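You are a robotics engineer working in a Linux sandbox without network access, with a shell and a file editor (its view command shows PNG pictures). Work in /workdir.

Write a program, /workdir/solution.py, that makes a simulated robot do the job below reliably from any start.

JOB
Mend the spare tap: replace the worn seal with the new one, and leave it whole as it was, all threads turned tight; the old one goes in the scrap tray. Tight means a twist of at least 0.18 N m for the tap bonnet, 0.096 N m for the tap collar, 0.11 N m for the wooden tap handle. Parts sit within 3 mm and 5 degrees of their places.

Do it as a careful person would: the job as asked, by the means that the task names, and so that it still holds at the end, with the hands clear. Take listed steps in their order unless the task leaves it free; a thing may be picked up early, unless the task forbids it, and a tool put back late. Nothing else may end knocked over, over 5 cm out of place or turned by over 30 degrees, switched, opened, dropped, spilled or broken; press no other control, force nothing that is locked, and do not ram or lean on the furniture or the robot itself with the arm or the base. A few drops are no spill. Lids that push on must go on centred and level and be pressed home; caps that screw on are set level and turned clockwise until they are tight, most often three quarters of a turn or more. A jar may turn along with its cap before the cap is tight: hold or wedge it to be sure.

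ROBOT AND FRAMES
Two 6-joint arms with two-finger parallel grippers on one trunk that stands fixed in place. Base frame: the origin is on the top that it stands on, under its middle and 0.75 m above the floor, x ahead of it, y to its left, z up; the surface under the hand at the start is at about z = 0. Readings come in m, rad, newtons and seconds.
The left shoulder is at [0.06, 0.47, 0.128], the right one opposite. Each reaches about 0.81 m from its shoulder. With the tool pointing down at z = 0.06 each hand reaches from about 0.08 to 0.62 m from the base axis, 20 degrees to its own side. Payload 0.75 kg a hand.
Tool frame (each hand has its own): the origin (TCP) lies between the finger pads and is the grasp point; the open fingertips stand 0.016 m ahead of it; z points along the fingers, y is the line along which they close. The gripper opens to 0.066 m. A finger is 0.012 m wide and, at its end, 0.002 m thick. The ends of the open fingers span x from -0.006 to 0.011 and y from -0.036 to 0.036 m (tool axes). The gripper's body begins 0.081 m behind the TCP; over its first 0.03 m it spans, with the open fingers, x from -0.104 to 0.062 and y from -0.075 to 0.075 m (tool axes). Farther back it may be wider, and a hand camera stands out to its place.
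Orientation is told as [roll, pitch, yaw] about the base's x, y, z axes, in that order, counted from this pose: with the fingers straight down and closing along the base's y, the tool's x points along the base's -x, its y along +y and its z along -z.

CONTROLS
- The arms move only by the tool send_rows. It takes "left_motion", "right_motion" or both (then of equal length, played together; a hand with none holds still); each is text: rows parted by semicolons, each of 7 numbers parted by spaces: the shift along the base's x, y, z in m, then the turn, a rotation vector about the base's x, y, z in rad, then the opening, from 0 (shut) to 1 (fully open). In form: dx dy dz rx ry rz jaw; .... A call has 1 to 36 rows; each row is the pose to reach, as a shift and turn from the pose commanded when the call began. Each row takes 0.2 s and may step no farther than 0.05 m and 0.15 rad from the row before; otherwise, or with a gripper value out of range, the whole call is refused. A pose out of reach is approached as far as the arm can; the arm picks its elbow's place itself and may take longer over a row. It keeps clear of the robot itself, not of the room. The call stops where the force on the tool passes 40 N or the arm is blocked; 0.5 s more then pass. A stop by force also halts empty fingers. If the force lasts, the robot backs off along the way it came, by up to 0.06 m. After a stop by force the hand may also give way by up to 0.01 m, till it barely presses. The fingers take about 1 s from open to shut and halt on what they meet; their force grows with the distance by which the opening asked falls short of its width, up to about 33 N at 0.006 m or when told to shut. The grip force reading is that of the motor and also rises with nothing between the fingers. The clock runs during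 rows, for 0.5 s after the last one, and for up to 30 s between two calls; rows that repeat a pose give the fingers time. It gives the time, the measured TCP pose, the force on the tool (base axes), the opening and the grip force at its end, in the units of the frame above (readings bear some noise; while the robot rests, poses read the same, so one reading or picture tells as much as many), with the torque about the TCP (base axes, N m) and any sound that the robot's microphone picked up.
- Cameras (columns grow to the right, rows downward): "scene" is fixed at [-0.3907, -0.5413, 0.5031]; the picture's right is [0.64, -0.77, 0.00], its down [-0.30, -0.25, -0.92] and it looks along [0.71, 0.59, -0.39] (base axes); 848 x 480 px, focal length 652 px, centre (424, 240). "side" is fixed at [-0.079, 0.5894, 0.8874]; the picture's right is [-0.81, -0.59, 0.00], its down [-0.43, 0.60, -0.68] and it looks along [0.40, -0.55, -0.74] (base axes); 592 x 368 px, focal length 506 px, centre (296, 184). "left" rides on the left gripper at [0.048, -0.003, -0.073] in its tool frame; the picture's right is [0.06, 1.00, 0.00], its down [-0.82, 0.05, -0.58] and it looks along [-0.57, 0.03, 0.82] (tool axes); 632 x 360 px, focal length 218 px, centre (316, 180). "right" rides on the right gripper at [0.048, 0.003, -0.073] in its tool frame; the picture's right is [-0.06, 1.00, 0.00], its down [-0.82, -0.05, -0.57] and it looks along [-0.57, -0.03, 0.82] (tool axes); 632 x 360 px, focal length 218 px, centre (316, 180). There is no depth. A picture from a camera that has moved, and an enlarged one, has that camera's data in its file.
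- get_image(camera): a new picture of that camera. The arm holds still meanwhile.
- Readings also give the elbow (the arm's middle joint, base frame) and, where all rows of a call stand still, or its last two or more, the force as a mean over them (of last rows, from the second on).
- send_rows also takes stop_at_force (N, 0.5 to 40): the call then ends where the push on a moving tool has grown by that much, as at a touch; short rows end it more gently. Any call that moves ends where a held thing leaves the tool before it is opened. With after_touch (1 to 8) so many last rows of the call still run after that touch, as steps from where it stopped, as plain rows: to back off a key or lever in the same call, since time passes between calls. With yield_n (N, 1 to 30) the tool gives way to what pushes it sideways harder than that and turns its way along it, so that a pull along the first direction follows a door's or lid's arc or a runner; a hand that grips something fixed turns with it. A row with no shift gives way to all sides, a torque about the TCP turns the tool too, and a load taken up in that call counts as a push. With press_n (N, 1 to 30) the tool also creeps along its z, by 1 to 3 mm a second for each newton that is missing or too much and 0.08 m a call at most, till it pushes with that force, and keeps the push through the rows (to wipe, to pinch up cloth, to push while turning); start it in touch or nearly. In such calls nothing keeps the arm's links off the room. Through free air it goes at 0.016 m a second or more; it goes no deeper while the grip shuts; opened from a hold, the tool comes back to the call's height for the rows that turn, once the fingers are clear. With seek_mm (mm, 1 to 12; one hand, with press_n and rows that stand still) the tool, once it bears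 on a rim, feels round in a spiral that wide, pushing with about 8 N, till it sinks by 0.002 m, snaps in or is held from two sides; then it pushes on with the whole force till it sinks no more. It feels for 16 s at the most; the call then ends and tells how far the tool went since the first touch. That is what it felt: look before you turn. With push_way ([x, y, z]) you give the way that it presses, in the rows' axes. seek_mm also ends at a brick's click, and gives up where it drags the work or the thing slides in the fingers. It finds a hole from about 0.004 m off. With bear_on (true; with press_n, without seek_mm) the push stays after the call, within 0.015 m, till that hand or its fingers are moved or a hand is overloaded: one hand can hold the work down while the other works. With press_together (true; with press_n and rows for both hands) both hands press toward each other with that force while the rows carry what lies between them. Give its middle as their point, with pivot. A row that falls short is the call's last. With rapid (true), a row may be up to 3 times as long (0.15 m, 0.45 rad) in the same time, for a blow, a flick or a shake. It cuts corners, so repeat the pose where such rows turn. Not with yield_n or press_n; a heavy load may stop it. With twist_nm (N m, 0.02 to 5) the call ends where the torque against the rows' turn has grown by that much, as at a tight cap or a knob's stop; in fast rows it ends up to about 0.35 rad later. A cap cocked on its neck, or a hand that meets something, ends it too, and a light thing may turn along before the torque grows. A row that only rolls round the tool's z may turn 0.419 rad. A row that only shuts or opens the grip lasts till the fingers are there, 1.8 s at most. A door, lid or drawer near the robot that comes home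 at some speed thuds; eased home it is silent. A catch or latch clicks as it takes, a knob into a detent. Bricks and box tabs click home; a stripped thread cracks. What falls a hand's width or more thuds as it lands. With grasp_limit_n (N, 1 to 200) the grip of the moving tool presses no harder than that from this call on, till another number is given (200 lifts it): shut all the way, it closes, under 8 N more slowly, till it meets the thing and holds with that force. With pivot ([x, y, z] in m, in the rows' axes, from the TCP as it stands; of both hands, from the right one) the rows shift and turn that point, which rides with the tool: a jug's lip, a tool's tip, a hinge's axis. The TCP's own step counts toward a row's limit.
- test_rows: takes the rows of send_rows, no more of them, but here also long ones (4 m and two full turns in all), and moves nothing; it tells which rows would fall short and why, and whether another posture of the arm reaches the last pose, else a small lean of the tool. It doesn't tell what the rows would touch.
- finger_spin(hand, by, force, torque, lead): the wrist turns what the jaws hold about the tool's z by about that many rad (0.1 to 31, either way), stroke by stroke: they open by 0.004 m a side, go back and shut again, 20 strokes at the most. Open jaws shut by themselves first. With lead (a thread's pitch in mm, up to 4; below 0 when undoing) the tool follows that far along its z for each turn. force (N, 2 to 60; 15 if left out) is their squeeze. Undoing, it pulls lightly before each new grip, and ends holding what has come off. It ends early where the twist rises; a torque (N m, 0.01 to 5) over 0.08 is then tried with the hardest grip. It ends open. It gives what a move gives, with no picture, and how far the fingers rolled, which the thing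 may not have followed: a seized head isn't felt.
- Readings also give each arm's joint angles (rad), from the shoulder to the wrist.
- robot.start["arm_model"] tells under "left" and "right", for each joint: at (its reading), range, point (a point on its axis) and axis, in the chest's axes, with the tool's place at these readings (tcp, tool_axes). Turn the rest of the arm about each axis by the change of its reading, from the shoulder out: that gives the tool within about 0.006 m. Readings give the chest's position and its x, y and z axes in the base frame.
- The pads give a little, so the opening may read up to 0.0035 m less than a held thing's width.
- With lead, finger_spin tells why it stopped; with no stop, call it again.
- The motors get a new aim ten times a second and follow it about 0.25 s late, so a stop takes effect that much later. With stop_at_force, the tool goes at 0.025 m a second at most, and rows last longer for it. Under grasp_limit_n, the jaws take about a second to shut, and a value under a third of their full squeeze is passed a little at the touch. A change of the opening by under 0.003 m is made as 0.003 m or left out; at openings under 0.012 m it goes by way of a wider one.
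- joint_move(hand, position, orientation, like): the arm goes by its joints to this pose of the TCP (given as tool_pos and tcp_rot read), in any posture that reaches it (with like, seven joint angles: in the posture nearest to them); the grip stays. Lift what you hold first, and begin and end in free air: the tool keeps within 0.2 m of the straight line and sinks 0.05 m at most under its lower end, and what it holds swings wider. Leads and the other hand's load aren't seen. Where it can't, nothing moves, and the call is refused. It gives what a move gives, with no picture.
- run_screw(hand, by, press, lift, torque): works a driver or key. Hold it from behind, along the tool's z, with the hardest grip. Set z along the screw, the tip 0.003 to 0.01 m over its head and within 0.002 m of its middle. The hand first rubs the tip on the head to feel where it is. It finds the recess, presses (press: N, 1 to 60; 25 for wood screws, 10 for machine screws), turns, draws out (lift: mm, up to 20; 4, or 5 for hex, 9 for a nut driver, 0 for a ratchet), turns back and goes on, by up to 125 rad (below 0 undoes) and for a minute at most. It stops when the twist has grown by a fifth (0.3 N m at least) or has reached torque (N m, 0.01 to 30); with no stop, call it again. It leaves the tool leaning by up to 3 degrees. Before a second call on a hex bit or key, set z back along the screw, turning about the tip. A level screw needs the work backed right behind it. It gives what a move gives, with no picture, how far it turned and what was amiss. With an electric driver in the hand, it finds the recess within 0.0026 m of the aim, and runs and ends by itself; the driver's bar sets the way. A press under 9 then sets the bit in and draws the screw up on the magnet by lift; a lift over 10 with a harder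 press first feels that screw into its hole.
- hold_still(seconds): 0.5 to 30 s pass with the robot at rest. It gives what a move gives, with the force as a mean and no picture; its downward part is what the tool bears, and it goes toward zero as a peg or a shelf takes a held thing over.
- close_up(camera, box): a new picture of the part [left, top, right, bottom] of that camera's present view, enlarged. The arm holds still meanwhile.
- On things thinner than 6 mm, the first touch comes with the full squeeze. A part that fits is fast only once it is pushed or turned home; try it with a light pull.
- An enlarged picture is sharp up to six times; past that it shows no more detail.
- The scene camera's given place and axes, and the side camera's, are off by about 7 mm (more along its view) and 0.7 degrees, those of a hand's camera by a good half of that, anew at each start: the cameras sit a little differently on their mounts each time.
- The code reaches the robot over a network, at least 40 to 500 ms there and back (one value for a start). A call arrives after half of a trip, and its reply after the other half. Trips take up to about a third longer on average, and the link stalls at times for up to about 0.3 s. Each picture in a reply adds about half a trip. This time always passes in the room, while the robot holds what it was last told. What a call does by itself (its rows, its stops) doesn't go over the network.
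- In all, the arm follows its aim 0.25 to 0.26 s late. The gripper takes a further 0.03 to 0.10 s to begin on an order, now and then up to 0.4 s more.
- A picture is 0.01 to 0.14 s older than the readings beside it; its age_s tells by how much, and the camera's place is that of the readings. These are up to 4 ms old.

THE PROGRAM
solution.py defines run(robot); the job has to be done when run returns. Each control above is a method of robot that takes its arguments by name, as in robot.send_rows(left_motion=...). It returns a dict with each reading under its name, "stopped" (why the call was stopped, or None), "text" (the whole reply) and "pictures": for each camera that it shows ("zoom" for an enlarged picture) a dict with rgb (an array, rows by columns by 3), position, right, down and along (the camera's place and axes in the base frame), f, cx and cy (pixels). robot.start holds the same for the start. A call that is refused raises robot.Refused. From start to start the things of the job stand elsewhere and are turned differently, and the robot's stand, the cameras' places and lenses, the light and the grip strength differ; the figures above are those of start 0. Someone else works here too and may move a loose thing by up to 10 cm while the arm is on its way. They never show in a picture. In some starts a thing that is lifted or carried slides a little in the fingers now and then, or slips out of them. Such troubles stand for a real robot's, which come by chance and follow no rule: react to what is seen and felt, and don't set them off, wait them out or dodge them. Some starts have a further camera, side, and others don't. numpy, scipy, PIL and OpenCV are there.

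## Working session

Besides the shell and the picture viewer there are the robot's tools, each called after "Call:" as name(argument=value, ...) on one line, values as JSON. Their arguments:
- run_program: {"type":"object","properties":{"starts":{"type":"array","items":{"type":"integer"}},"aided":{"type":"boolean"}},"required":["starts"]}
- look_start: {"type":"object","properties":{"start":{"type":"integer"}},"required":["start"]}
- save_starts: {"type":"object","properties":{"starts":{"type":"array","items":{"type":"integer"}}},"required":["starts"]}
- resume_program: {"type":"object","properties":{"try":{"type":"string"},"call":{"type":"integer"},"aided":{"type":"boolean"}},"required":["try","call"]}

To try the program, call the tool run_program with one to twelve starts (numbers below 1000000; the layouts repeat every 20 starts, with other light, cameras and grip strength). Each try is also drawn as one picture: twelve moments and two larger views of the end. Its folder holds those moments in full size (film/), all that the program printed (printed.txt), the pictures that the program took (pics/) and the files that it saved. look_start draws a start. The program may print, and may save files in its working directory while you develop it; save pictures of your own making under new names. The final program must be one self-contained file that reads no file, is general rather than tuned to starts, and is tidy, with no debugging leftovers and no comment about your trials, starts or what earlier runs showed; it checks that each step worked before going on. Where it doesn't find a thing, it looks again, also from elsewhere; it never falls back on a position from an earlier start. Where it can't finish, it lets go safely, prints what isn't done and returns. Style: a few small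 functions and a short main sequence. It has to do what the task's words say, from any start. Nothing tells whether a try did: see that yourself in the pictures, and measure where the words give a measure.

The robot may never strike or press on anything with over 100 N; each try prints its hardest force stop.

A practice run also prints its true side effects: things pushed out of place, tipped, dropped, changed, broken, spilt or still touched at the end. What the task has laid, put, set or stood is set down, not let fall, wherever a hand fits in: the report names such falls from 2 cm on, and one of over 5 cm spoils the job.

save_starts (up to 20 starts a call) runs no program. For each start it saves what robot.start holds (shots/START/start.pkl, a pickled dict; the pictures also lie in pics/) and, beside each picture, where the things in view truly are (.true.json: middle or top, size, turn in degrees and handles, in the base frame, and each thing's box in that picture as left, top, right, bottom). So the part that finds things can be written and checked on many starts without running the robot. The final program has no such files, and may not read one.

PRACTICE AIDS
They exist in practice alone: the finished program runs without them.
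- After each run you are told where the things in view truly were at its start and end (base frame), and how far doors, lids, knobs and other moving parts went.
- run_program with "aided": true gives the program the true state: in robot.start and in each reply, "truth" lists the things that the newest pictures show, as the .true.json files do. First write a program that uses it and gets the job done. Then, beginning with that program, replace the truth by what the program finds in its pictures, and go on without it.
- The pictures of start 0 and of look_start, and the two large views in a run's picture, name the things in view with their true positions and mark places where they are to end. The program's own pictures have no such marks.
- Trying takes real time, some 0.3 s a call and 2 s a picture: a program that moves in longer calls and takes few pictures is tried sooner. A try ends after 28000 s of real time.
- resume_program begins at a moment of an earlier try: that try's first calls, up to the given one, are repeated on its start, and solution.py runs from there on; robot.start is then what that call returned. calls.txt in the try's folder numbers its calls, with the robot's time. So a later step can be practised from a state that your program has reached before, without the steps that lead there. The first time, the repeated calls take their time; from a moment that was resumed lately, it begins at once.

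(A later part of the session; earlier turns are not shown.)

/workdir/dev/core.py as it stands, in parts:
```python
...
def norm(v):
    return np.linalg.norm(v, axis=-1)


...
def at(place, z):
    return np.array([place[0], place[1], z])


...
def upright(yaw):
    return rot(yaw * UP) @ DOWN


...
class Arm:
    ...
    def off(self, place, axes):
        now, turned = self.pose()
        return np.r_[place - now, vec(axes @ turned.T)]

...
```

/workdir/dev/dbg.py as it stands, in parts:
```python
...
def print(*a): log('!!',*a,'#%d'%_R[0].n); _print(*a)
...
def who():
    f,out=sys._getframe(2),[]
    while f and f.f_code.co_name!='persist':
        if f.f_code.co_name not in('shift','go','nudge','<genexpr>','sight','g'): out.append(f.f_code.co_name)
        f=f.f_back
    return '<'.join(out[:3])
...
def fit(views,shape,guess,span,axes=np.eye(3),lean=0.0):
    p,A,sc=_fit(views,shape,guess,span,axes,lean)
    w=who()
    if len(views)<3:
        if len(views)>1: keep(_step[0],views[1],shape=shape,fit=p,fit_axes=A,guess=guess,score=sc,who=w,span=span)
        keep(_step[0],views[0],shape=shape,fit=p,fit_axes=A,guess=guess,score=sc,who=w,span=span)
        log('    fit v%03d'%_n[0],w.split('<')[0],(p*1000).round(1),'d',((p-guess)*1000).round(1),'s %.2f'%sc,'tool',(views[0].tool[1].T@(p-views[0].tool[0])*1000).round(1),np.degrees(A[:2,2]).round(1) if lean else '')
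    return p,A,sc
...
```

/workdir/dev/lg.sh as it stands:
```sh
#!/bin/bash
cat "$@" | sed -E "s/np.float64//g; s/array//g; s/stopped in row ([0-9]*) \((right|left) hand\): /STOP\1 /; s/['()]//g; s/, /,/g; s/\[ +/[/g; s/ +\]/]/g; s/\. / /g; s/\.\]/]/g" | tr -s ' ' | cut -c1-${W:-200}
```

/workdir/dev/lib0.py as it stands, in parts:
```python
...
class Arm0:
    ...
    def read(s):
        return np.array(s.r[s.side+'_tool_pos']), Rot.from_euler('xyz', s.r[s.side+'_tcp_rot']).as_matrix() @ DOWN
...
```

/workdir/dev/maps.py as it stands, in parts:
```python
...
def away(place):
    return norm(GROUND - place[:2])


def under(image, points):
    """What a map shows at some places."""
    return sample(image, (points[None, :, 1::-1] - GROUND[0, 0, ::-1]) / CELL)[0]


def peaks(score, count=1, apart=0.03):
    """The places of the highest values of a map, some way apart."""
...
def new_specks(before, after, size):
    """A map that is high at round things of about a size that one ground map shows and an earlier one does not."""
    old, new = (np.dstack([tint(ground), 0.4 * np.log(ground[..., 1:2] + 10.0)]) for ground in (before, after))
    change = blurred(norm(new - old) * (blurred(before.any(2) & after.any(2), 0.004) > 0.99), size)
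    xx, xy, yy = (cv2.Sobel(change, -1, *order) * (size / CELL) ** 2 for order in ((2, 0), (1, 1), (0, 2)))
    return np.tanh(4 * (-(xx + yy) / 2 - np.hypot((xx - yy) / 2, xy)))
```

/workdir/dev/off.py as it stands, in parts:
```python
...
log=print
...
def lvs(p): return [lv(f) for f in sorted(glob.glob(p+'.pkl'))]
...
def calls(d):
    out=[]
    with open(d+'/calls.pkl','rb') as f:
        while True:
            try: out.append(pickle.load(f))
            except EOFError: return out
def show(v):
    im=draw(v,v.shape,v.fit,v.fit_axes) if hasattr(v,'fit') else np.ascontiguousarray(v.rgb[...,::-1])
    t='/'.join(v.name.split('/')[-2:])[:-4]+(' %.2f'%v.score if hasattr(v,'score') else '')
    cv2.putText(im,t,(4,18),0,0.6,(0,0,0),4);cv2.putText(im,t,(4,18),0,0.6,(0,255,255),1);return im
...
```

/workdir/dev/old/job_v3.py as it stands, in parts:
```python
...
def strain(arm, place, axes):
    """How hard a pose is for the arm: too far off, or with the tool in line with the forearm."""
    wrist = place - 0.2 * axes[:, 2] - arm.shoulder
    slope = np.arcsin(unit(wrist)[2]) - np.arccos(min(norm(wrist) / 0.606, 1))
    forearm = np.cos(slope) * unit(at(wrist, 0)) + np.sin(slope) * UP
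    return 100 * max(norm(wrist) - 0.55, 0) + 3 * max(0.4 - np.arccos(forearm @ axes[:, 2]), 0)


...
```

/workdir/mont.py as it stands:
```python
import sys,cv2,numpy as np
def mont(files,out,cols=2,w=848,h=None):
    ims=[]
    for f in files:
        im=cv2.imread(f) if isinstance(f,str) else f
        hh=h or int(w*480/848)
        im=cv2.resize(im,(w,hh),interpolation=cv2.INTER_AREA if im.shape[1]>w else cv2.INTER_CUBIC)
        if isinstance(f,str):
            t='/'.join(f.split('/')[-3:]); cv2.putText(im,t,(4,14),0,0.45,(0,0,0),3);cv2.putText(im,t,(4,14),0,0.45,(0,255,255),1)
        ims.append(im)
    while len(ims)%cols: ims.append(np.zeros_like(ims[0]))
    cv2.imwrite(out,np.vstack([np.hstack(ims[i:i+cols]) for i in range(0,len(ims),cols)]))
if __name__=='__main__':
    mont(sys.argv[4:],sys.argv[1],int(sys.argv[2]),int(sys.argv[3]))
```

View /tmp/m.jpg

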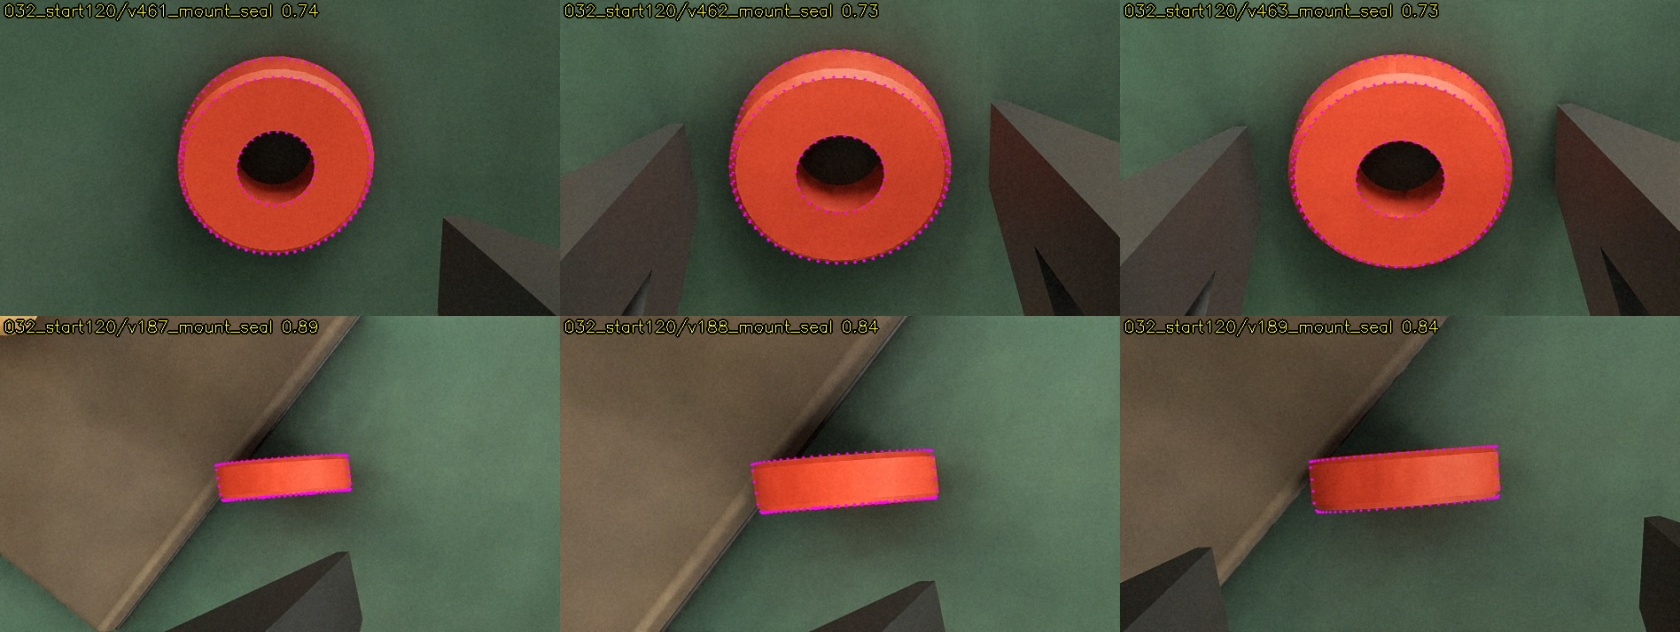

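```bash
cd /workdir; grep -E "in_hand|^== " runs/032_start123/log.txt | grep -A1 mount_seal; grep -E "in_hand|^== " runs/032_start127/log.txt | grep -A1 mount_seal;  W=150 dev/lg.sh runs/032_start123/log.txt | awk '/#978 /{f=1} f&&n++<44' | cut -c1-130
```

```text
== mount_seal call 864 t 882.0
    fit v245 in_hand [171.4 -94.3 162.3] d [-0.5  2.   2. ] s 0.44 tool [ 4.  -0.6 18.1] 
== mount_seal call 777 t 1043.0
    fit v271 in_hand [126.8 -15.3 157.3] d [-0.7  0.4  0.1] s 0.79 tool [ 3.7 -0.1 18.1] 
 grip<clasp<pick #978 p [112.8 -188.3 16.2] t [0.4 1] gap 17.0 F [2.3 2.8 13.1] T 0.02 q6 0.04 
 relax<clasp<pick #979 p [112.9 -188.3 16.3] t [0.3 1.1] gap 16.9 F [-1.8 1.1 11] T 0.08 q6 0.04 
 slide<pick<pick #980 p [112.3 -190.6 16.4] t [0 -0.2] gap 16.6 F [0.5 -1.4 2.6] T 0.04 q6 0.04 
 slide<pick<pick #981 p [110.2 -190 18.5] t [-0.2 -1] gap 16.6 F [-0.1 -1.9 -1.7] T 0.01 q6 0.03 
 slide<pick<pick #982 p [110 -189.3 19.4] t [-0.1 -0.8] gap 16.6 F [-0.7 0.6 -1.6] T -0.04 q6 0.04 
 slide<pick<pick #983 p [109.9 -187.3 21.5] t [-0.3 -0.2] gap 16.6 F [-0.5 1 -2.2] T 0.02 q6 0.02 
 slide<pick<pick #984 p [110.2 -186.6 25.1] t [-0.1 0.2] gap 16.6 F [-0.2 0.3 -2.5] T -0.04 q6 0.03 
 picked stand [186,-81,76] -108.0/0 new [108,-192,12] -173.0/1 worn [211,136,7] -96.0/0
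 follow<rise<travel #985 p [111.9 -182 201.6] t [-0.2 0.2] gap 16.6 F [0.2 0.6 -2.5] T -0.01 q6 0.04 
 follow<travel<lower_on #986 p [174.2 -116.5 211] t [0.7 0.9] gap 16.6 F [-0.8 -3.3 -2] T 0.0 q6 0.04 
 follow<travel<lower_on #987 p [175.8 -113 194] t [0.3 0.1] gap 16.6 F [1.5 1.5 1.7] T 0.01 q6 0.04 
 roll<lower_on<mount #988 p [175.4 -115.5 189.7] t [-2.1 -1.4] gap 16.6 F [-1.9 -3.5 -0.9] T 0.03 q6 -2.52 
 settle<lower_on<mount #989 p [166.9 -101.2 181.6] t [-0.7 -0.7] gap 16.6 F [0.1 -2.7 -1.6] T 0.02 q6 -2.48 
 settle<lower_on<mount #990 p [167.8 -96.4 180.5] t [0 0.6] gap 16.6 F [0.3 3.2 1.4] T 0.04 q6 -2.47 
 fit v243 lower_on [186.6 -82.3 -0.4] d [-0.1 -1.4 0] s 0.64 tool [22.1 -0.4 181.1] 
 fit v244 lower_on [186.5 -82.4 -0.4] d [-0.1 -0 0] s 0.53 tool [21.9 -0.5 181] 
 fit v245 in_hand [171.4 -94.3 162.3] d [-0.5 2 2] s 0.44 tool [4 -0.6 18.1] 
 settle<lower_on<mount #994 p [180.1 -87.2 176.7] t [0.2 0.3] gap 16.6 F [-1.8 -4.1 -2.1] T 0.03 q6 -2.48 
 settle<lower_on<mount #995 p [182.1 -84.6 177.3] t [0.1 -0] gap 16.6 F [-0.7 -3.7 -2.1] T -0.02 q6 -2.48 
 settle<lower_on<mount #996 p [183 -84.6 176.5] t [0.1 0.1] gap 16.6 F [0.2 2.1 1.6] T -0.01 q6 -2.49 
 settle<lower_on<mount #997 p [182.4 -84.3 170.7] t [0.1 0.3] gap 16.6 F [1.6 4.7 1] T 0.01 q6 -2.50 
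 settle<lower_on<mount #998 p [183.2 -84.7 172.6] t [0.1 0.3] gap 16.6 F [-0.4 -2.1 -2.6] T -0.03 q6 -2.50 
 settle<lower_on<mount #999 p [183.8 -84.3 173.9] t [0 0.4] gap 16.6 F [0.4 -2 -2.2] T -0.02 q6 -2.50 
 settle<lower_on<mount #1000 p [183.8 -83.9 173.6] t [0.1 0.5] gap 16.6 F [1.4 3 0.3] T 0.02 q6 -2.49 
 settle<lower_on<mount #1001 p [183.3 -84.4 173] t [0 0.4] gap 16.6 F [1.9 3.4 0] T -0.02 q6 -2.49 
 slide<lower_on<mount #1002 p [182.9 -85 171.9] t [0.2 0.2] gap 16.6 F [0.6 0.6 2.1] T 0.01 q6 -2.49 
 slide<lower_on<mount #1003 p [182 -84.6 168.8] t [-0 -0.2] gap 16.6 F [-0.6 -2.2 0.2] T -0.01 q6 -2.49 
 slide<lower_on<mount #1004 p [181.7 -84.4 167.1] t [-0.1 -0.2] gap 16.6 F [-0.1 1.2 1.5] T 0.02 q6 -2.49 
 slide<lower_on<mount #1005 p [182.4 -84.2 164.8] t [-0 0] gap 18.0 F [0.6 0.5 1.9] T -0.01 q6 -2.49 
 slide<lower_on<mount #1006 p [183.4 -84.4 162] t [-0 0] gap 20.9 F [-0.7 1.2 1.9] T 0.02 q6 -2.50 
 slide<lower_on<mount #1007 p [183.3 -84.9 160] t [-0 0] gap 21.1 F [0.4 0.1 2.1] T -0.04 q6 -2.50 
 slide<lower_on<mount #1008 p [182.9 -84.6 157.3] t [-0 0] gap 21.1 F [0.3 0.2 1.3] T 0.02 q6 -2.49 
 slide<lower_on<mount #1009 p [181.9 -84.5 155.3] t [0.1 -0] gap 21.1 F [-0.2 0 1.1] T -0.03 q6 -2.49 
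 slide<lower_on<mount #1010 p [182.2 -84.2 152.3] t [0.1 -0] gap 21.1 F [0.2 0 1.8] T 0.01 q6 -2.49 
 slide<lower_on<mount #1011 p [182.9 -84.6 149.4] t [0.1 0.1] gap 21.1 F [0.6 0.7 1.8] T -0.05 q6 -2.50 
 slide<lower_on<mount #1012 p [182.8 -84.5 146.9] t [-0.1 -0.2] gap 21.1 F [0.8 -0.5 0.3] T 0.01 q6 -2.50 
 slide<lower_on<mount #1013 p [182.7 -84.3 144.4] t [-0.1 0.1] gap 21.1 F [0.5 0.6 1.3] T 0.0 q6 -2.50 
 slide<lower_on<mount #1014 p [182.4 -84.2 142] t [-0.1 0] gap 21.1 F [0.4 -0.4 2.2] T -0.02 q6 -2.50 
 slide<lower_on<mount #1015 p [182.7 -84 139.8] t [-0 0] gap 21.1 F [-0.9 1 1.7] T 0.0 q6 -2.49 
 slide<lower_on<mount #1016 p [182.6 -84.1 136.9] t [0 0.1] gap 21.1 F [0 -0.4 2.3] T 0.0 q6 -2.49 
 slide<lower_on<mount #1017 p [182.6 -84.5 134.2] t [0 0.1] gap 21.1 F [0.2 0.3 1.3] T -0.01 q6 -2.49 
 slide<lower_on<mount #1018 p [182.8 -84.5 132.8] t [0 0.1] gap 21.1 F [0.1 1.4 2.2] T 0.0 q6 -2.49 
 slide<lower_on<mount #1019 p [182.6 -85.1 130.9] t [0.1 -0.1] gap 21.1 F [0.4 0.8 1.3] T -0.02 q6 -2.49 
 grip<mount #1020 p [182.3 -85.7 128.7] t [-0.1 -0.6] gap 36.1 F [-1.2 -2 -0.4] T 0.01 q6 -2.49 
```

```bash
cd /workdir; python3 - <<'E'
exec(open('/workdir/dev/off.py').read())
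C=calls('runs/032_start134')
t=[c for c in C if c[1]=='test_rows']
print(len(t))
for n,k,kw,r in t[:2]: print(n,kw,r['text'][:600])
class A: shoulder=np.array([.06,-.47,.128])
for tap in ([.325,-.018],[.346,-.071]):
  b=np.arctan2(tap[1]+.47,tap[0]-.06)
  for z in (.186,.236,.27):
    print(tap,z,strain(A,at(tap,z),upright(b)), norm(at(tap,z+.2)-A.shoulder))
E
grep -n "def strain" -A8 dev/old/job_v3.py | head -12; grep -h "out of reach" runs/027*/log.txt runs/031*/log.txt | awk '{print $2}' | sort | uniq -c
```

```text
0
[0.325, -0.018] 0.186 3.403167722307665 0.5840316772230767
[0.325, -0.018] 0.236 5.777709729801428 0.6077770972980143
[0.325, -0.018] 0.27 7.5694014674904775 0.6256940146749048
[0.346, -0.071] 0.186 0.4581824440722082 0.5545818244407221
[0.346, -0.071] 0.236 2.953515855381883 0.5795351585538189
[0.346, -0.071] 0.27 4.829842052273536 0.5982984205227354
110:def strain(arm, place, axes):
111-    """How hard a pose is for the arm: too far off, or with the tool in line with the forearm."""
112-    wrist = place - 0.2 * axes[:, 2] - arm.shoulder
113-    slope = np.arcsin(unit(wrist)[2]) - np.arccos(min(norm(wrist) / 0.606, 1))
114-    forearm = np.cos(slope) * unit(at(wrist, 0)) + np.sin(slope) * UP
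115-    return 100 * max(norm(wrist) - 0.55, 0) + 3 * max(0.4 - np.arccos(forearm @ axes[:, 2]), 0)
116-
117-
118-def crowding(arm, part, free, place, axes):
      4 approach<pick<pick
      1 follow<rise<cheapest
      2 follow<rise<travel
     32 settle<approach<pick
    198 slide<approach<pick
      2 travel<approach<pick
```

```bash
cd /workdir; W=150 dev/lg.sh runs/032_start123/log.txt | awk '/#206 /{f=1} f&&n++<9' | cut -c1-170; echo; W=150 dev/lg.sh runs/032_start122/log.txt | awk '/#343 /{f=1} f&&n++<14'; echo; W=150 dev/lg.sh runs/032_start127/log.txt | awk '/#212 /{f=1} f&&n++<16'; grep -h picked runs/032_start122/log.txt | head -2;  grep -h picked runs/032_start127/log.txt | head -2
```

```text
 follow<travel<set_down #212 p [443.4 -432.6 202.3] t [39.5 -18.1] gap 28.3 F [-0.3 -0.3 0.3] T -0.12 q6 1.35 
 follow<travel<set_down #213 p [444.1 -428.5 176.9] t [41.1 -17.6] gap 28.3 F [0.1 1.5 1.1] T -0.12 q6 1.50 
 follow<travel<set_down #214 p [497.2 -452.9 119.9] t [40.8 -17.6] gap 28.3 F [-3.1 -0.1 0] T -0.14 q6 1.71 
 fit v080 in_hand [486.6 -463.8 27.8] d [-8.9 7.8 -8.5] s 0.51 tool [74.9 -13.8 53.3] [5.5 6.2]
 settle<set_down<park #216 p [506.1 -457.5 109.7] t [42.1 -17.7] gap 28.3 F [-0.7 0.9 1.5] T -0.12 q6 1.89 
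 settle<set_down<park #217 p [506.5 -458.3 106.2] t [42.5 -17.7] gap 28.3 F [0.4 -0.5 1.3] T 0.03 q6 1.94 
 touch_down<set_down<park #218 p [506 -458.4 80] t [42.3 -18.1] gap 28.3 F [-0.8 -0.6 1.8] T 0.07 q6 2.12 
 touch_down<set_down<park #219 p [507.5 -458.2 79.5] t [42.7 -18.1] gap 28.3 F [0.4 0.7 0.3] T 0.03 q6 2.16 STOP4 the force on the tool changed by as 
 grip<set_down<park #220 p [506.7 -458.5 79.1] t [42.5 -18.1] gap 43.4 F [1.1 0.2 -0.7] T -0.05 q6 2.15 
 grip<set_down<park #221 p [506.7 -458.5 79.1] t [42.5 -18.2] gap 64.3 F [-1.1 -0.2 0.2] T 0.01 q6 2.15 
 fit v081 set_down [516.7 -468.1 -7.7] d [12.8 -3.4 -7.7] s 0.09 tool [61.9 -5 61.9] 
!! handle: not seen where it should be #222
 grip<let_go<let_go #223 p [506.8 -458.5 79.2] t [42.5 -18.2] gap 64.3 F [-0.7 -0.6 -1.2] T 0.01 q6 2.15 
 follow<rise<travel #224 p [421.7 -417.9 151.5] t [42.8 -17.7] gap 64.3 F [3 1.2 -1.5] T 0.12 q6 1.77 
 follow<rise<travel #225 p [416.2 -420 200.2] t [42.4 -18.1] gap 64.3 F [1.7 -0.5 -2.4] T 0.12 q6 1.50 
 follow<travel<home #226 p [313.2 -432.3 331] t [2.6 1.7] gap 64.3 F [-2.6 -0.9 -2.5] T 0.05 q6 -0.01 
   picked stand [267, -79, 76] -142.0/0 handle [267, -79, 214] 124.0/1
   picked stand [267, -79, 76] -142.0/0 handle [250, -110, 36] -40.0/86
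   picked stand [142, -1, 76] -90.0/0 handle [141, -2, 214] 169.0/1
   picked stand [142, -1, 76] -90.0/0 handle [133, -20, 37] -20.0/86
```

```bash
cd /workdir; W=150 dev/lg.sh runs/032_start123/log.txt | grep -B12 -A2 "^!! handle: the arm" | cut -c1-170; echo; W=150 dev/lg.sh runs/032_start122/log.txt | grep -B10 "^!! handle: not seen"; python3 - <<'E'
exec(open('/workdir/dev/off.py').read())
for s in (129,122,125,128):
  C=calls('runs/032_start%d'%s)
  t=[c for c in C if c[1]=='test_rows' and 'short' in c[3]['text']]
  print(s,len(t))
  import collections,re
  print(collections.Counter(re.sub(r'[\d.]+ m and [\d.]+ rad','',c[3]['text'].split('(',1)[1])[:70] for c in t).most_common(5))
E
```

```text
 relax<clasp<pick #198 p [112.5 -192.9 25.5] t [28.1 23.4] gap 28.3 F [-0.3 0.5 -0.5] T -0.07 q6 2.24 
 slide<pick<pick #199 p [112.5 -193.3 28] t [28.3 23.6] gap 28.3 F [0 0.5 -2.8] T 0.01 q6 2.23 
 slide<pick<pick #200 p [112.9 -193.4 32.3] t [28.7 23.2] gap 28.3 F [0 0.4 -2.9] T 0.08 q6 2.20 
 slide<pick<pick #201 p [112.6 -192.6 35.1] t [28.7 23.2] gap 28.3 F [0.6 -0.4 -3.7] T 0.05 q6 2.18 
 slide<pick<pick #202 p [112.5 -192.5 37.5] t [28.7 23.5] gap 28.3 F [0.3 0.9 -2.7] T 0.07 q6 2.17 
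 picked stand [187,-81,76] -109.0/0 handle [138,-171,31] -54.0/97
 follow<rise<cheapest #203 p [54.4 -238.9 129.4] t [29.2 23.7] gap 28.3 F [-0.1 -0.5 -2.9] T 0.09 q6 1.91 
 follow<rise<cheapest #204 p [51.5 -239.9 202.2] t [28.7 23.8] gap 28.3 F [-0.3 -0.6 -2] T 0.05 q6 1.70 
 follow<travel<set_down #208 p [50.3 -221.6 208.7] t [-0 -0] gap 28.3 F [-0.3 -2.1 -2] T -0.06 q6 0.05 
 follow<travel<set_down #209 p [302.8 -461.3 205] t [-0.3 0.1] gap 28.3 F [-2.6 0.5 -3] T -0.02 q6 0.04 
 follow<travel<set_down #210 p [520.3 -390.6 205.9] t [-8.5 -47.4] gap 28.3 F [-6.3 -4 0] T 0.04 q6 -1.17 
 follow<travel<set_down #211 p [516.4 -393.5 175.9] t [-8.3 -47] gap 28.3 F [1.7 1.4 -0.5] T -0.01 q6 -1.05 STOP2 the arm was blocked hand on somethin
!! handle: the arm was blocked hand on something outside #211
 follow<rise<cheapest #212 p [519.5 -368.7 194.6] t [-7.9 -47.1] gap 28.3 F [-7.1 -3 -1.4] T 0.04 q6 -1.13 
 follow<travel<set_down #216 p [515 -385.5 196] t [-9.1 -47.8] gap 28.3 F [8 3.6 -1.1] T -0.08 q6 -1.15 

 follow<travel<set_down #342 p [495 -455.5 120] t [41.4 -18.2] gap 28.3 F [-3.3 -0.2 -1] T -0.08 q6 1.75 
 fit v821 in_hand [505.7 -465.2 44.8] d [10.4 5.1 8.4] s 0.41 tool [50.7 -5 56.3] [2.2 6.5]
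 settle<set_down<park #344 p [493.3 -460.4 98.5] t [41.9 -17.2] gap 28.3 F [0.5 0.8 1.7] T -0.08 q6 1.93 
 settle<set_down<park #345 p [490.5 -460.7 91.7] t [41.7 -17.2] gap 28.3 F [1.4 -0.4 1.1] T -0.02 q6 1.97 
 settle<set_down<park #346 p [489.6 -461.2 87.9] t [41.2 -17.5] gap 28.3 F [-0.5 -0.7 1.6] T 0.04 q6 1.98 
 touch_down<set_down<park #347 p [491.6 -460.5 84.8] t [41.6 -17.6] gap 28.3 F [0.7 -1.1 3.3] T 0.07 q6 2.02 STOP6 the force on the tool changed by as
 touch_down<set_down<park #348 p [493.9 -459.3 84.8] t [42.2 -17.3] gap 28.3 F [-0.1 -0.1 1.7] T 0.04 q6 2.07 STOP6 the force on the tool changed by a
 grip<set_down<park #349 p [491.5 -460.1 82] t [41.5 -17.5] gap 43.3 F [-0.1 0.4 -0.7] T 0.02 q6 2.04 
 grip<set_down<park #350 p [491.2 -460.1 81.7] t [41.5 -17.5] gap 64.3 F [0.9 0 -1.8] T -0.07 q6 2.03 
 fit v822 set_down [494.7 -465.1 -8] d [-12.2 -1.9 -8] s 0.12 tool [66.8 -3.7 59.5] 
!! handle: not seen where it should be #351
129 2
[('row 4: joint 5 at its end (1 is at the shoulder); short by ; another p', 2)]
122 3
[('row 4: joint 5 at its end (1 is at the shoulder); short by ; another p', 3)]
125 217
[('row 4: joint 5 at its end (1 is at the shoulder); short by ; no clear ', 42), ("row 7: the arm would meet the robot's body; short by ; no clear postur", 40), ("row 6: the arm would meet the robot's body; short by ; no clear postur", 35), ("row 4: the arm would meet the robot's body; short by ; no clear postur", 33), ("row 5: the arm would meet the robot's body; short by ; no clear postur", 29)]
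128 3
[('row 4: joint 5 at its end (1 is at the shoulder); short by ; another p', 3)]
```

```bash
cd /workdir; python3 - <<'E'
exec(open('/workdir/dev/off.py').read())
ims=[]
for f in ('032_start122/v821*','032_start127/v080*','031_start104/v304*'):
    v=lvs('runs/'+f)[0]; ims.append(show(v))
    foot,own=v.guess,None
    p,A=v.fit,v.fit_axes
    for i in range(3):
        p,A,s=fit([v],v.shape,p,[.007]*3,A,.04); print(f,(p*1e3).round(1),np.degrees(A[:2,2]).round(1),round(s,2),'grip pt',((p+.075*A[:,2]-v.tool[0])@v.tool[1]*1e3).round(1))
    v.fit,v.fit_axes,v.score=p,A,s; ims.append(show(v))
mont(ims[::2]+ims[1::2],'/tmp/m.jpg',3,560)
E
```

```text
032_start122/v821* [ 515.6 -469.7   36.7] [-9.3  8.7] 0.66 grip pt [ 2.1 -0.3 12.6]
032_start122/v821* [ 515.6 -469.5   36.5] [-10.9   9.3] 0.74 grip pt [ 4.1 -0.2 11.2]
032_start122/v821* [ 515.6 -469.5   36.6] [-11.1   9.4] 0.74 grip pt [ 4.3 -0.2 11. ]
032_start127/v080* [ 486.9 -463.2   27.9] [6.3 5.3] 0.47 grip pt [14.  -4.2 10.2]
032_start127/v080* [ 487.1 -463.4   27.9] [6.  5.6] 0.48 grip pt [14.2 -4.1 10. ]
032_start127/v080* [ 487.1 -463.4   27.9] [6.  5.6] 0.48 grip pt [14.2 -4.1 10. ]
031_start104/v304* [ 481.6 -469.4   29. ] [6.9 1.5] 0.69 grip pt [-0.1  0.1 10.3]
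031_start104/v304* [ 481.5 -469.3   29. ] [7.  1.4] 0.69 grip pt [-0.1  0.1 10.3]
031_start104/v304* [ 481.6 -469.3   29. ] [6.9 1.4] 0.69 grip pt [-0.1  0.1 10.3]
```

View /tmp/m.jpg

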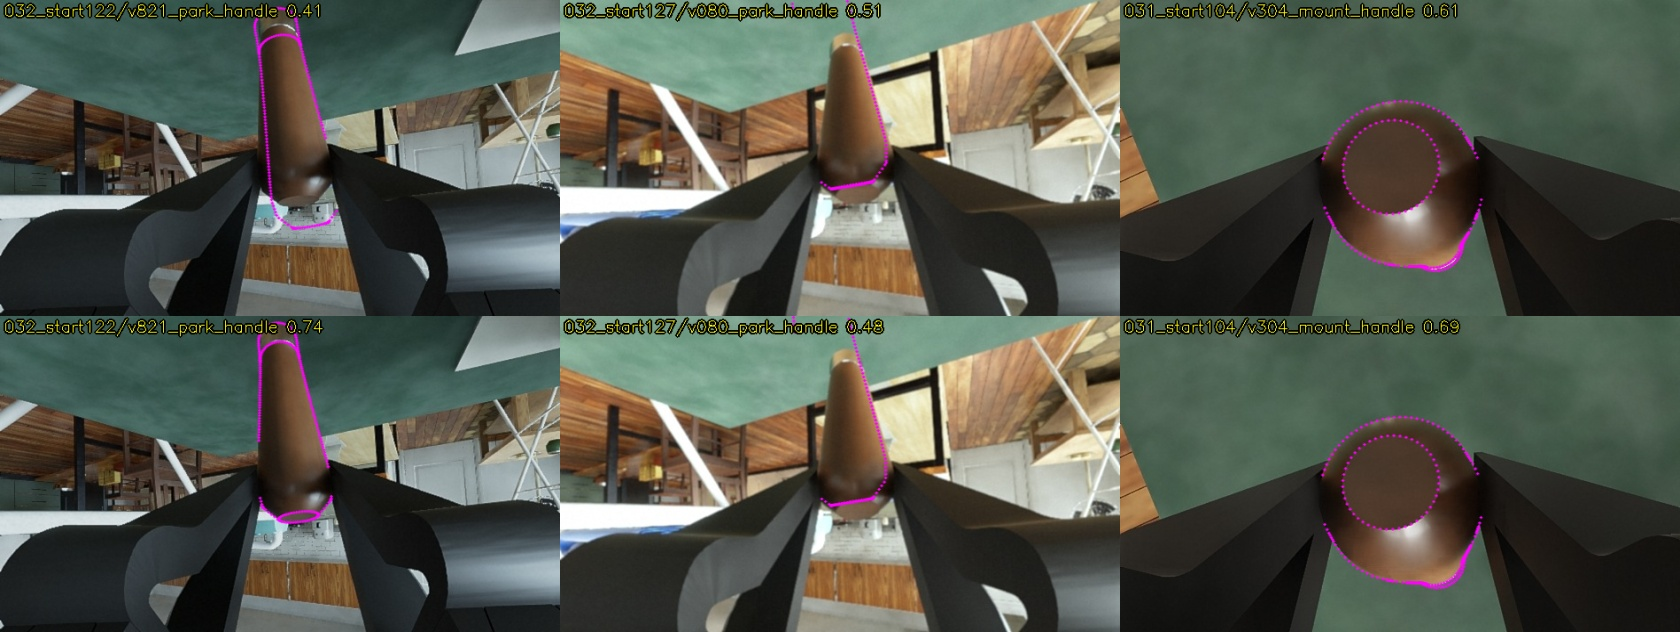

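```bash
cd /workdir; ls runs/032_start128/map*; grep -E "^!!|fit v.*stance" runs/032_start128/log.txt | awk '/worn seal: the fingers/{f=1} f' | grep -v "\] *\[.*\] *\[.*\] *\[" | dev/lg.sh | head -24 | cut -c1-90; python3 - <<'E'
exec(open('/workdir/dev/off.py').read())
fs=sorted(glob.glob('runs/032_start128/map*left.png'),key=lambda f:int(f.split('map')[1].split('_')[0]))
a,b=[cv2.imread(f)[...,::-1] for f in fs[:2]]
sc=new_specks(a,b,.009)
P=peaks(sc*(away(np.array([.06,.47]))<.68),10)
for p in P: print(p[:2],round(float(under(sc.astype(np.float32),p[None])[0]),2))
ims=[np.ascontiguousarray(x[::-1,::-1][:,:470,::-1]) for x in(a,b)]+[cv2.cvtColor((sc.clip(0,1)*255).astype(np.uint8)[::-1,::-1][:,:470],cv2.COLOR_GRAY2BGR)]
vs=[v for v in lvs('runs/032_start125/v*park_bonnet') if v.who.startswith('approach')][-4:]
mont(ims+[show(v) for v in vs[-3:]],'/tmp/m.jpg',3,520)
E
```

```text
runs/032_start128/map1056_left.png
runs/032_start128/map1116_left.png
runs/032_start128/map1176_left.png
runs/032_start128/map162_right.png
runs/032_start128/map324_right.png
runs/032_start128/map43_right.png
runs/032_start128/map495_right.png
runs/032_start128/map623_left.png
runs/032_start128/map696_left.png
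runs/032_start128/map756_left.png
runs/032_start128/map816_left.png
runs/032_start128/map876_left.png
runs/032_start128/map936_left.png
runs/032_start128/map996_left.png
!! worn seal: the fingers are empty #659
 fit v152 stance [241.5 -146.5 4.4] d [19.5 -12.5 -7.6] s 0.17 tool [-30.7 11.4 344.3] 
 fit v154 stance [240.1 -121.6 15] d [21.1 12.4 -1.2] s 0.25 tool [-12.7 18.6 325.4] [56.9
 fit v156 stance [238.1 -122.3 16.8] d [19 12.5 0.6] s 0.26 tool [-13.5 16.7 323.6] [54.3 
 fit v158 stance [222.7 -117.7 26] d [3.3 17.8 9.7] s 0.39 tool [-9.2 4.3 310.6] [43.7 36.
 fit v160 stance [236.6 -121.2 25.8] d [16.7 15 9.6] s 0.27 tool [-15.7 16.3 314.7] [39.9 
 fit v162 stance [219 -151 9.2] d [-1.5 -14.4 -7.1] s 0.22 tool [-30.9 -10.9 337.2] [31.3 
 fit v164 stance [219.9 -152.1 15.2] d [-1.3 -15.2 -1.1] s 0.18 tool [-34.4 -9.9 332.2] [1
 fit v166 stance [233.6 -140.6 14.1] d [11.6 -3.6 -2.2] s 0.16 tool [-27.3 6.5 331.8] [10.
 fit v168 stance [242.4 -151.1 11] d [19.6 -14.2 -5.2] s 0.18 tool [-37.6 11.4 340.1] [-3.
 fit v170 stance [244.4 -145.2 20.7] d [20.9 -8.6 4.4] s 0.24 tool [-36.8 15.9 329.6] [-37
 fit v172 stance [245.2 -150 11.6] d [21.1 -13.8 -4.6] s 0.26 tool [-37.6 14.4 339.7] [-40
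 fit v174 stance [245.7 -145.7 20.1] d [21.1 -10.2 3.8] s 0.21 tool [-37.3 16.8 330.6] [-4
 fit v176 stance [206.3 -148.1 6.1] d [-18.6 -13.3 -10.1] s 0.26 tool [-23.8 -22.3 336.4] 
 fit v178 stance [221.5 -130.8 6.6] d [-3.5 3.2 -9.7] s 0.22 tool [-12.6 -2.5 332.8] [-56.
 fit v180 stance [242.9 -126.2 7.4] d [18 7 -8.8] s 0.23 tool [-14.4 19.2 334.5] [-54.3 -1
 fit v182 stance [243.6 -118.1 22.7] d [19 14.4 6.4] s 0.26 tool [-13.6 23.7 317.8] [-48.5
 fit v184 stance [243.6 -122 10.6] d [19.4 9.9 -5.7] s 0.37 tool [-12.1 21.5 330.3] [-40.4
 fit v186 stance [223.9 -146.1 6.4] d [0.4 -14.7 -9.9] s 0.31 tool [-26.7 -5 338.9] [-40 -
 fit v188 stance [229.4 -126.2 25.3] d [6.6 4.9 9.1] s 0.27 tool [-18.1 8 315.5] [-19.5 -5
 fit v190 stance [241.2 -144.1 7.1] d [19.2 -13.1 -9.2] s 0.21 tool [-29.6 12.1 340.9] [-4
 fit v192 stance [241.7 -144.8 7.7] d [20.5 -13.7 -8.6] s 0.22 tool [-30.6 12.4 340.7] [16
 fit v194 stance [241.8 -147.4 5.5] d [21.3 -16 -10.8] s 0.29 tool [-32 11.5 343.7] [22.3 
 fit v196 stance [241.2 -137.4 25.9] d [21.4 -5.5 9.6] s 0.21 tool [-31.2 15.7 321.4] [35.
[0.492 0.282] 0.91
[0.354 0.728] 0.85
[0.504 0.642] 0.72
[0.652 0.454] 0.69
[ 0.222 -0.134] 0.57
[0.442 0.682] 0.55
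[0.25  0.672] 0.53
[0.294 0.666] 0.47
[ 0.284 -0.162] 0.37
[ 0.256 -0.18 ] 0.33
```

View /tmp/m.jpg

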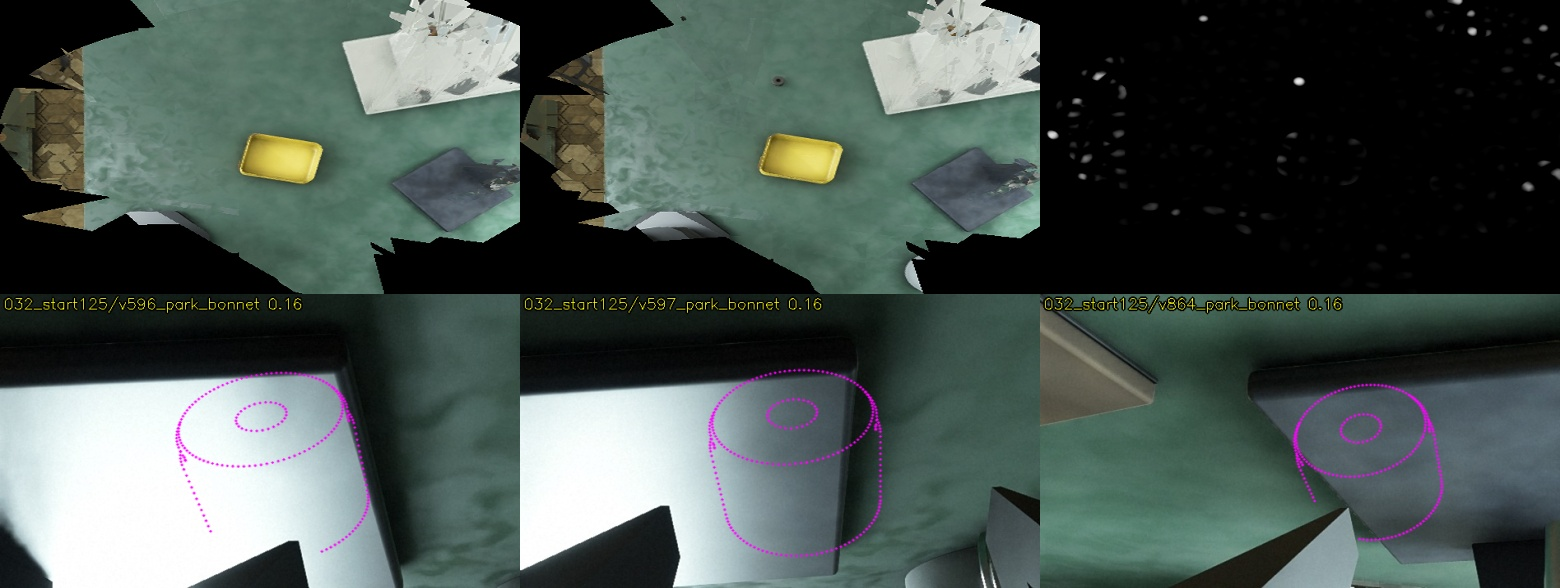

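```bash
cd /workdir; python3 - <<'E'
exec(open('/workdir/dev/off.py').read())
import re
def first_fits(d):
    out=[]
    for l in open(d+'/log.txt'):
        if l.startswith('!!') and 'FAULT' not in l: out.append(l.strip()[:60])
        m=re.match(r'\s+fit v(\d+) stance (\[.*?\]) d (\[.*?\]) s (\S+) tool (\[.*?\]) *(\[.*\])?',l)
        if m:
            if not m[6]: out.append([int(m[1]),m[2],m[4],0,None])
            else: out[-1][3:]=float(m[4]),int(m[1])
    return out
o=first_fits('runs/032_start125')
for x in o[5:20]: print(x)
ims=[]
for x in [x for x in o[7:18] if not isinstance(x,str)][:6]:
    ims+=[show(v) for v in lvs('runs/032_start125/v%03d_*'%(x[0] if float(x[2])>x[3]-.1 else x[4]))]
fs=sorted(glob.glob('runs/032_start125/map*right.png'),key=lambda f:int(f.split('map')[1].split('_')[0]))
a,b=[cv2.imread(f)[...,::-1] for f in (fs[0],fs[3])]
sc=new_specks(a,b,.0136)
ims+=[np.ascontiguousarray(x[::-1,::-1][80:,280:,::-1]) for x in(a,b)]+[cv2.cvtColor((sc.clip(0,1)*255).astype(np.uint8)[::-1,::-1][80:,280:],cv2.COLOR_GRAY2BGR)]
mont(ims,'/tmp/m.jpg',3,520)
E
```

```text
[237, '[ 186.2 -233.    24.3]', '0.29', 0.36, 287]
!! collar: the fingers are empty #338
[311, '[ 343.1 -479.6    8.8]', '0.72', 0, None]
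!! bonnet: the fingers are empty #519
[336, '[264.9 -51.1   4.9]', '0.16', 0.2, 386]
[388, '[ 54.6 -62.9  29. ]', '0.20', 0.47, 438]
[440, '[ 191.9 -232.2    2. ]', '0.19', 0.3, 490]
[492, '[225.5  -4.9  -2.2]', '0.18', 0.33, 542]
[544, '[ 214.1 -100.2   -6.7]', '0.12', 0.47, 594]
!! bonnet: not seen where it should be #588
[605, '[ 188.1 -226.6   -3.2]', '0.18', 0.31, 655]
[657, '[268.1 -51.1   2.8]', '0.20', 0.35, 707]
[709, '[ 54.5 -55.5  11.4]', '0.22', 0.48, 759]
[761, '[ 187.1 -152.1   29.1]', '0.12', 0.18, 811]
[813, '[ 181.2 -127.1   13.5]', '0.15', 0.5, 863]
```

View /tmp/m.jpg

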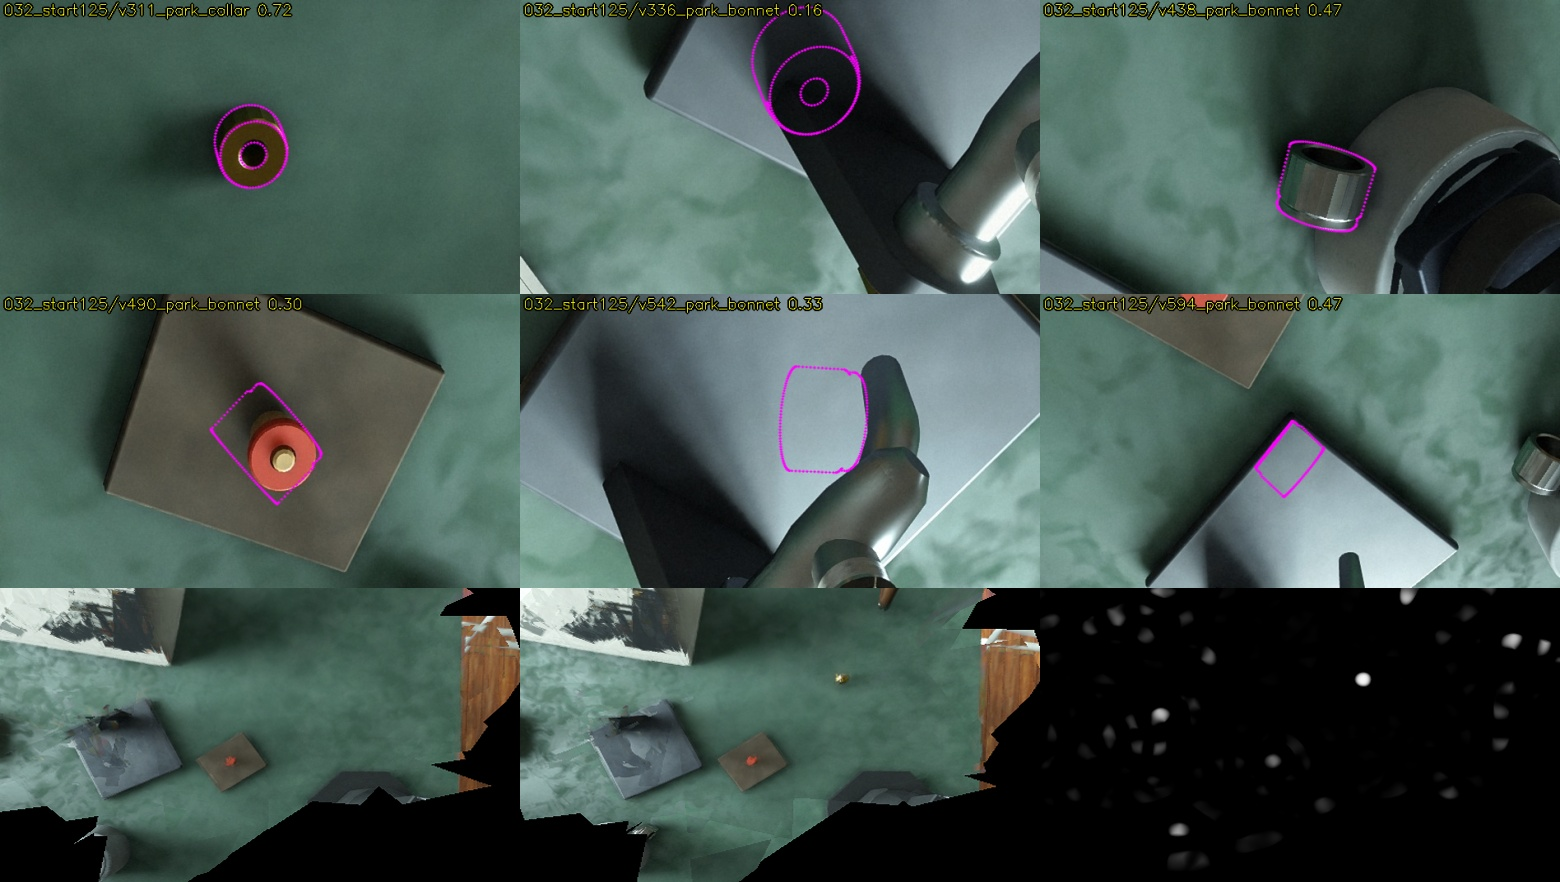

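```bash
cd /workdir; cat > dev/stances.py <<'E'
exec(open('/workdir/dev/off.py').read())
import re
def num(s): return np.array([float(x) for x in re.findall(r'-?[\d.]+',s)])
def stances(pat):
  for d in sorted(glob.glob('/workdir/runs/'+pat)):
    cur=None; T=None
    for l in open(d+'/log.txt'):
        if l.startswith('=='): part=l.split()[1]
        m=re.match(r'   stock.*stand \[.*?\] \S+ (\w+) (\[.*?\]) (\S+)/(\d+)',l)
        if m: T=num(m[2]),int(m[4])
        m=re.match(r'\s+fit v(\d+) stance (\[.*?\]) d (\[.*?\]) s (\S+) tool (\[.*?\]) *(\[.*\])?',l)
        if m and not m[6]:
            if cur: yield cur
            cur=dict(d=d,part=part,T=T,n=int(m[1]),p=num(m[2]),s=float(m[4]),ls=0,lp=None,ln=None)
        elif m: cur.update(ls=float(m[4]),lp=num(m[2]),ln=int(m[1]))
    if cur: yield cur
if __name__=='__main__':
  import collections
  R=collections.defaultdict(list)
  for c in stances(sys.argv[1]):
    if c['T'] is None: continue
    T,t=c['T']; part=c['part'].split('_')[1]; r=60 if part=='handle' else 22
    ly=c['ls']-.1>c['s']; p=c['lp'] if ly else c['p']
    ok=norm((p-T)[:2])<r
    R[part,'lying' if ly else 'stand',('true%s'%('L' if 20<t<160 else 'S')) if ok else 'false'].append(c['ls'] if ly else c['s'])
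  for k in sorted(R): print(k,sorted(R[k],reverse=k[2]=='false')[:14],len(R[k]))
E
python3 dev/stances.py '032*'
```

```text
('bonnet', 'lying', 'false') [0.5, 0.47, 0.4, 0.4, 0.39, 0.36, 0.35, 0.35, 0.35, 0.34, 0.33, 0.32, 0.31, 0.3] 21
('bonnet', 'lying', 'trueL') [0.47, 0.47, 0.47, 0.48, 0.51, 0.51, 0.53, 0.53, 0.56] 9
('bonnet', 'stand', 'false') [0.21, 0.2, 0.2, 0.2, 0.19, 0.19, 0.19, 0.18, 0.18, 0.18, 0.17, 0.16, 0.16, 0.16] 16
('bonnet', 'stand', 'trueS') [0.56, 0.59, 0.64, 0.67, 0.71, 0.71, 0.73] 7
('collar', 'lying', 'trueL') [0.76, 0.78] 2
('collar', 'stand', 'trueS') [0.72, 0.79, 0.83, 0.85] 4
('handle', 'lying', 'false') [0.39, 0.35] 2
('handle', 'lying', 'trueL') [0.42, 0.42, 0.47, 0.5, 0.51, 0.51, 0.52, 0.55, 0.55, 0.55, 0.56, 0.6, 0.6, 0.61] 29
('handle', 'stand', 'false') [0.29] 1
('handle', 'stand', 'trueS') [0.69, 0.7, 0.75] 3
('seal', 'lying', 'false') [0.46, 0.45, 0.44, 0.43, 0.43, 0.42, 0.42, 0.42, 0.42, 0.41, 0.41, 0.4, 0.4, 0.39] 50
('seal', 'lying', 'trueL') [0.6, 0.61, 0.61, 0.65, 0.68, 0.69, 0.7, 0.7, 0.71, 0.74, 0.74, 0.75, 0.85, 0.85] 17
('seal', 'stand', 'false') [0.83, 0.83, 0.82, 0.81, 0.81, 0.79, 0.5, 0.21, 0.2, 0.19, 0.19, 0.18, 0.16, 0.14] 23
('seal', 'stand', 'trueS') [0.79, 0.83, 0.85, 0.86, 0.86, 0.86, 0.86] 7
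('washer', 'lying', 'false') [0.5, 0.43, 0.42, 0.4, 0.37, 0.35, 0.3, 0.3] 8
('washer', 'lying', 'trueS') [0.69] 1
('washer', 'stand', 'false') [0.83, 0.81, 0.8, 0.74, 0.66, 0.23, 0.19, 0.06] 8
('washer', 'stand', 'trueS') [0.47, 0.5, 0.5, 0.52, 0.66, 0.69, 0.76, 0.76, 0.78, 0.79, 0.81, 0.81, 0.81, 0.81] 16
```

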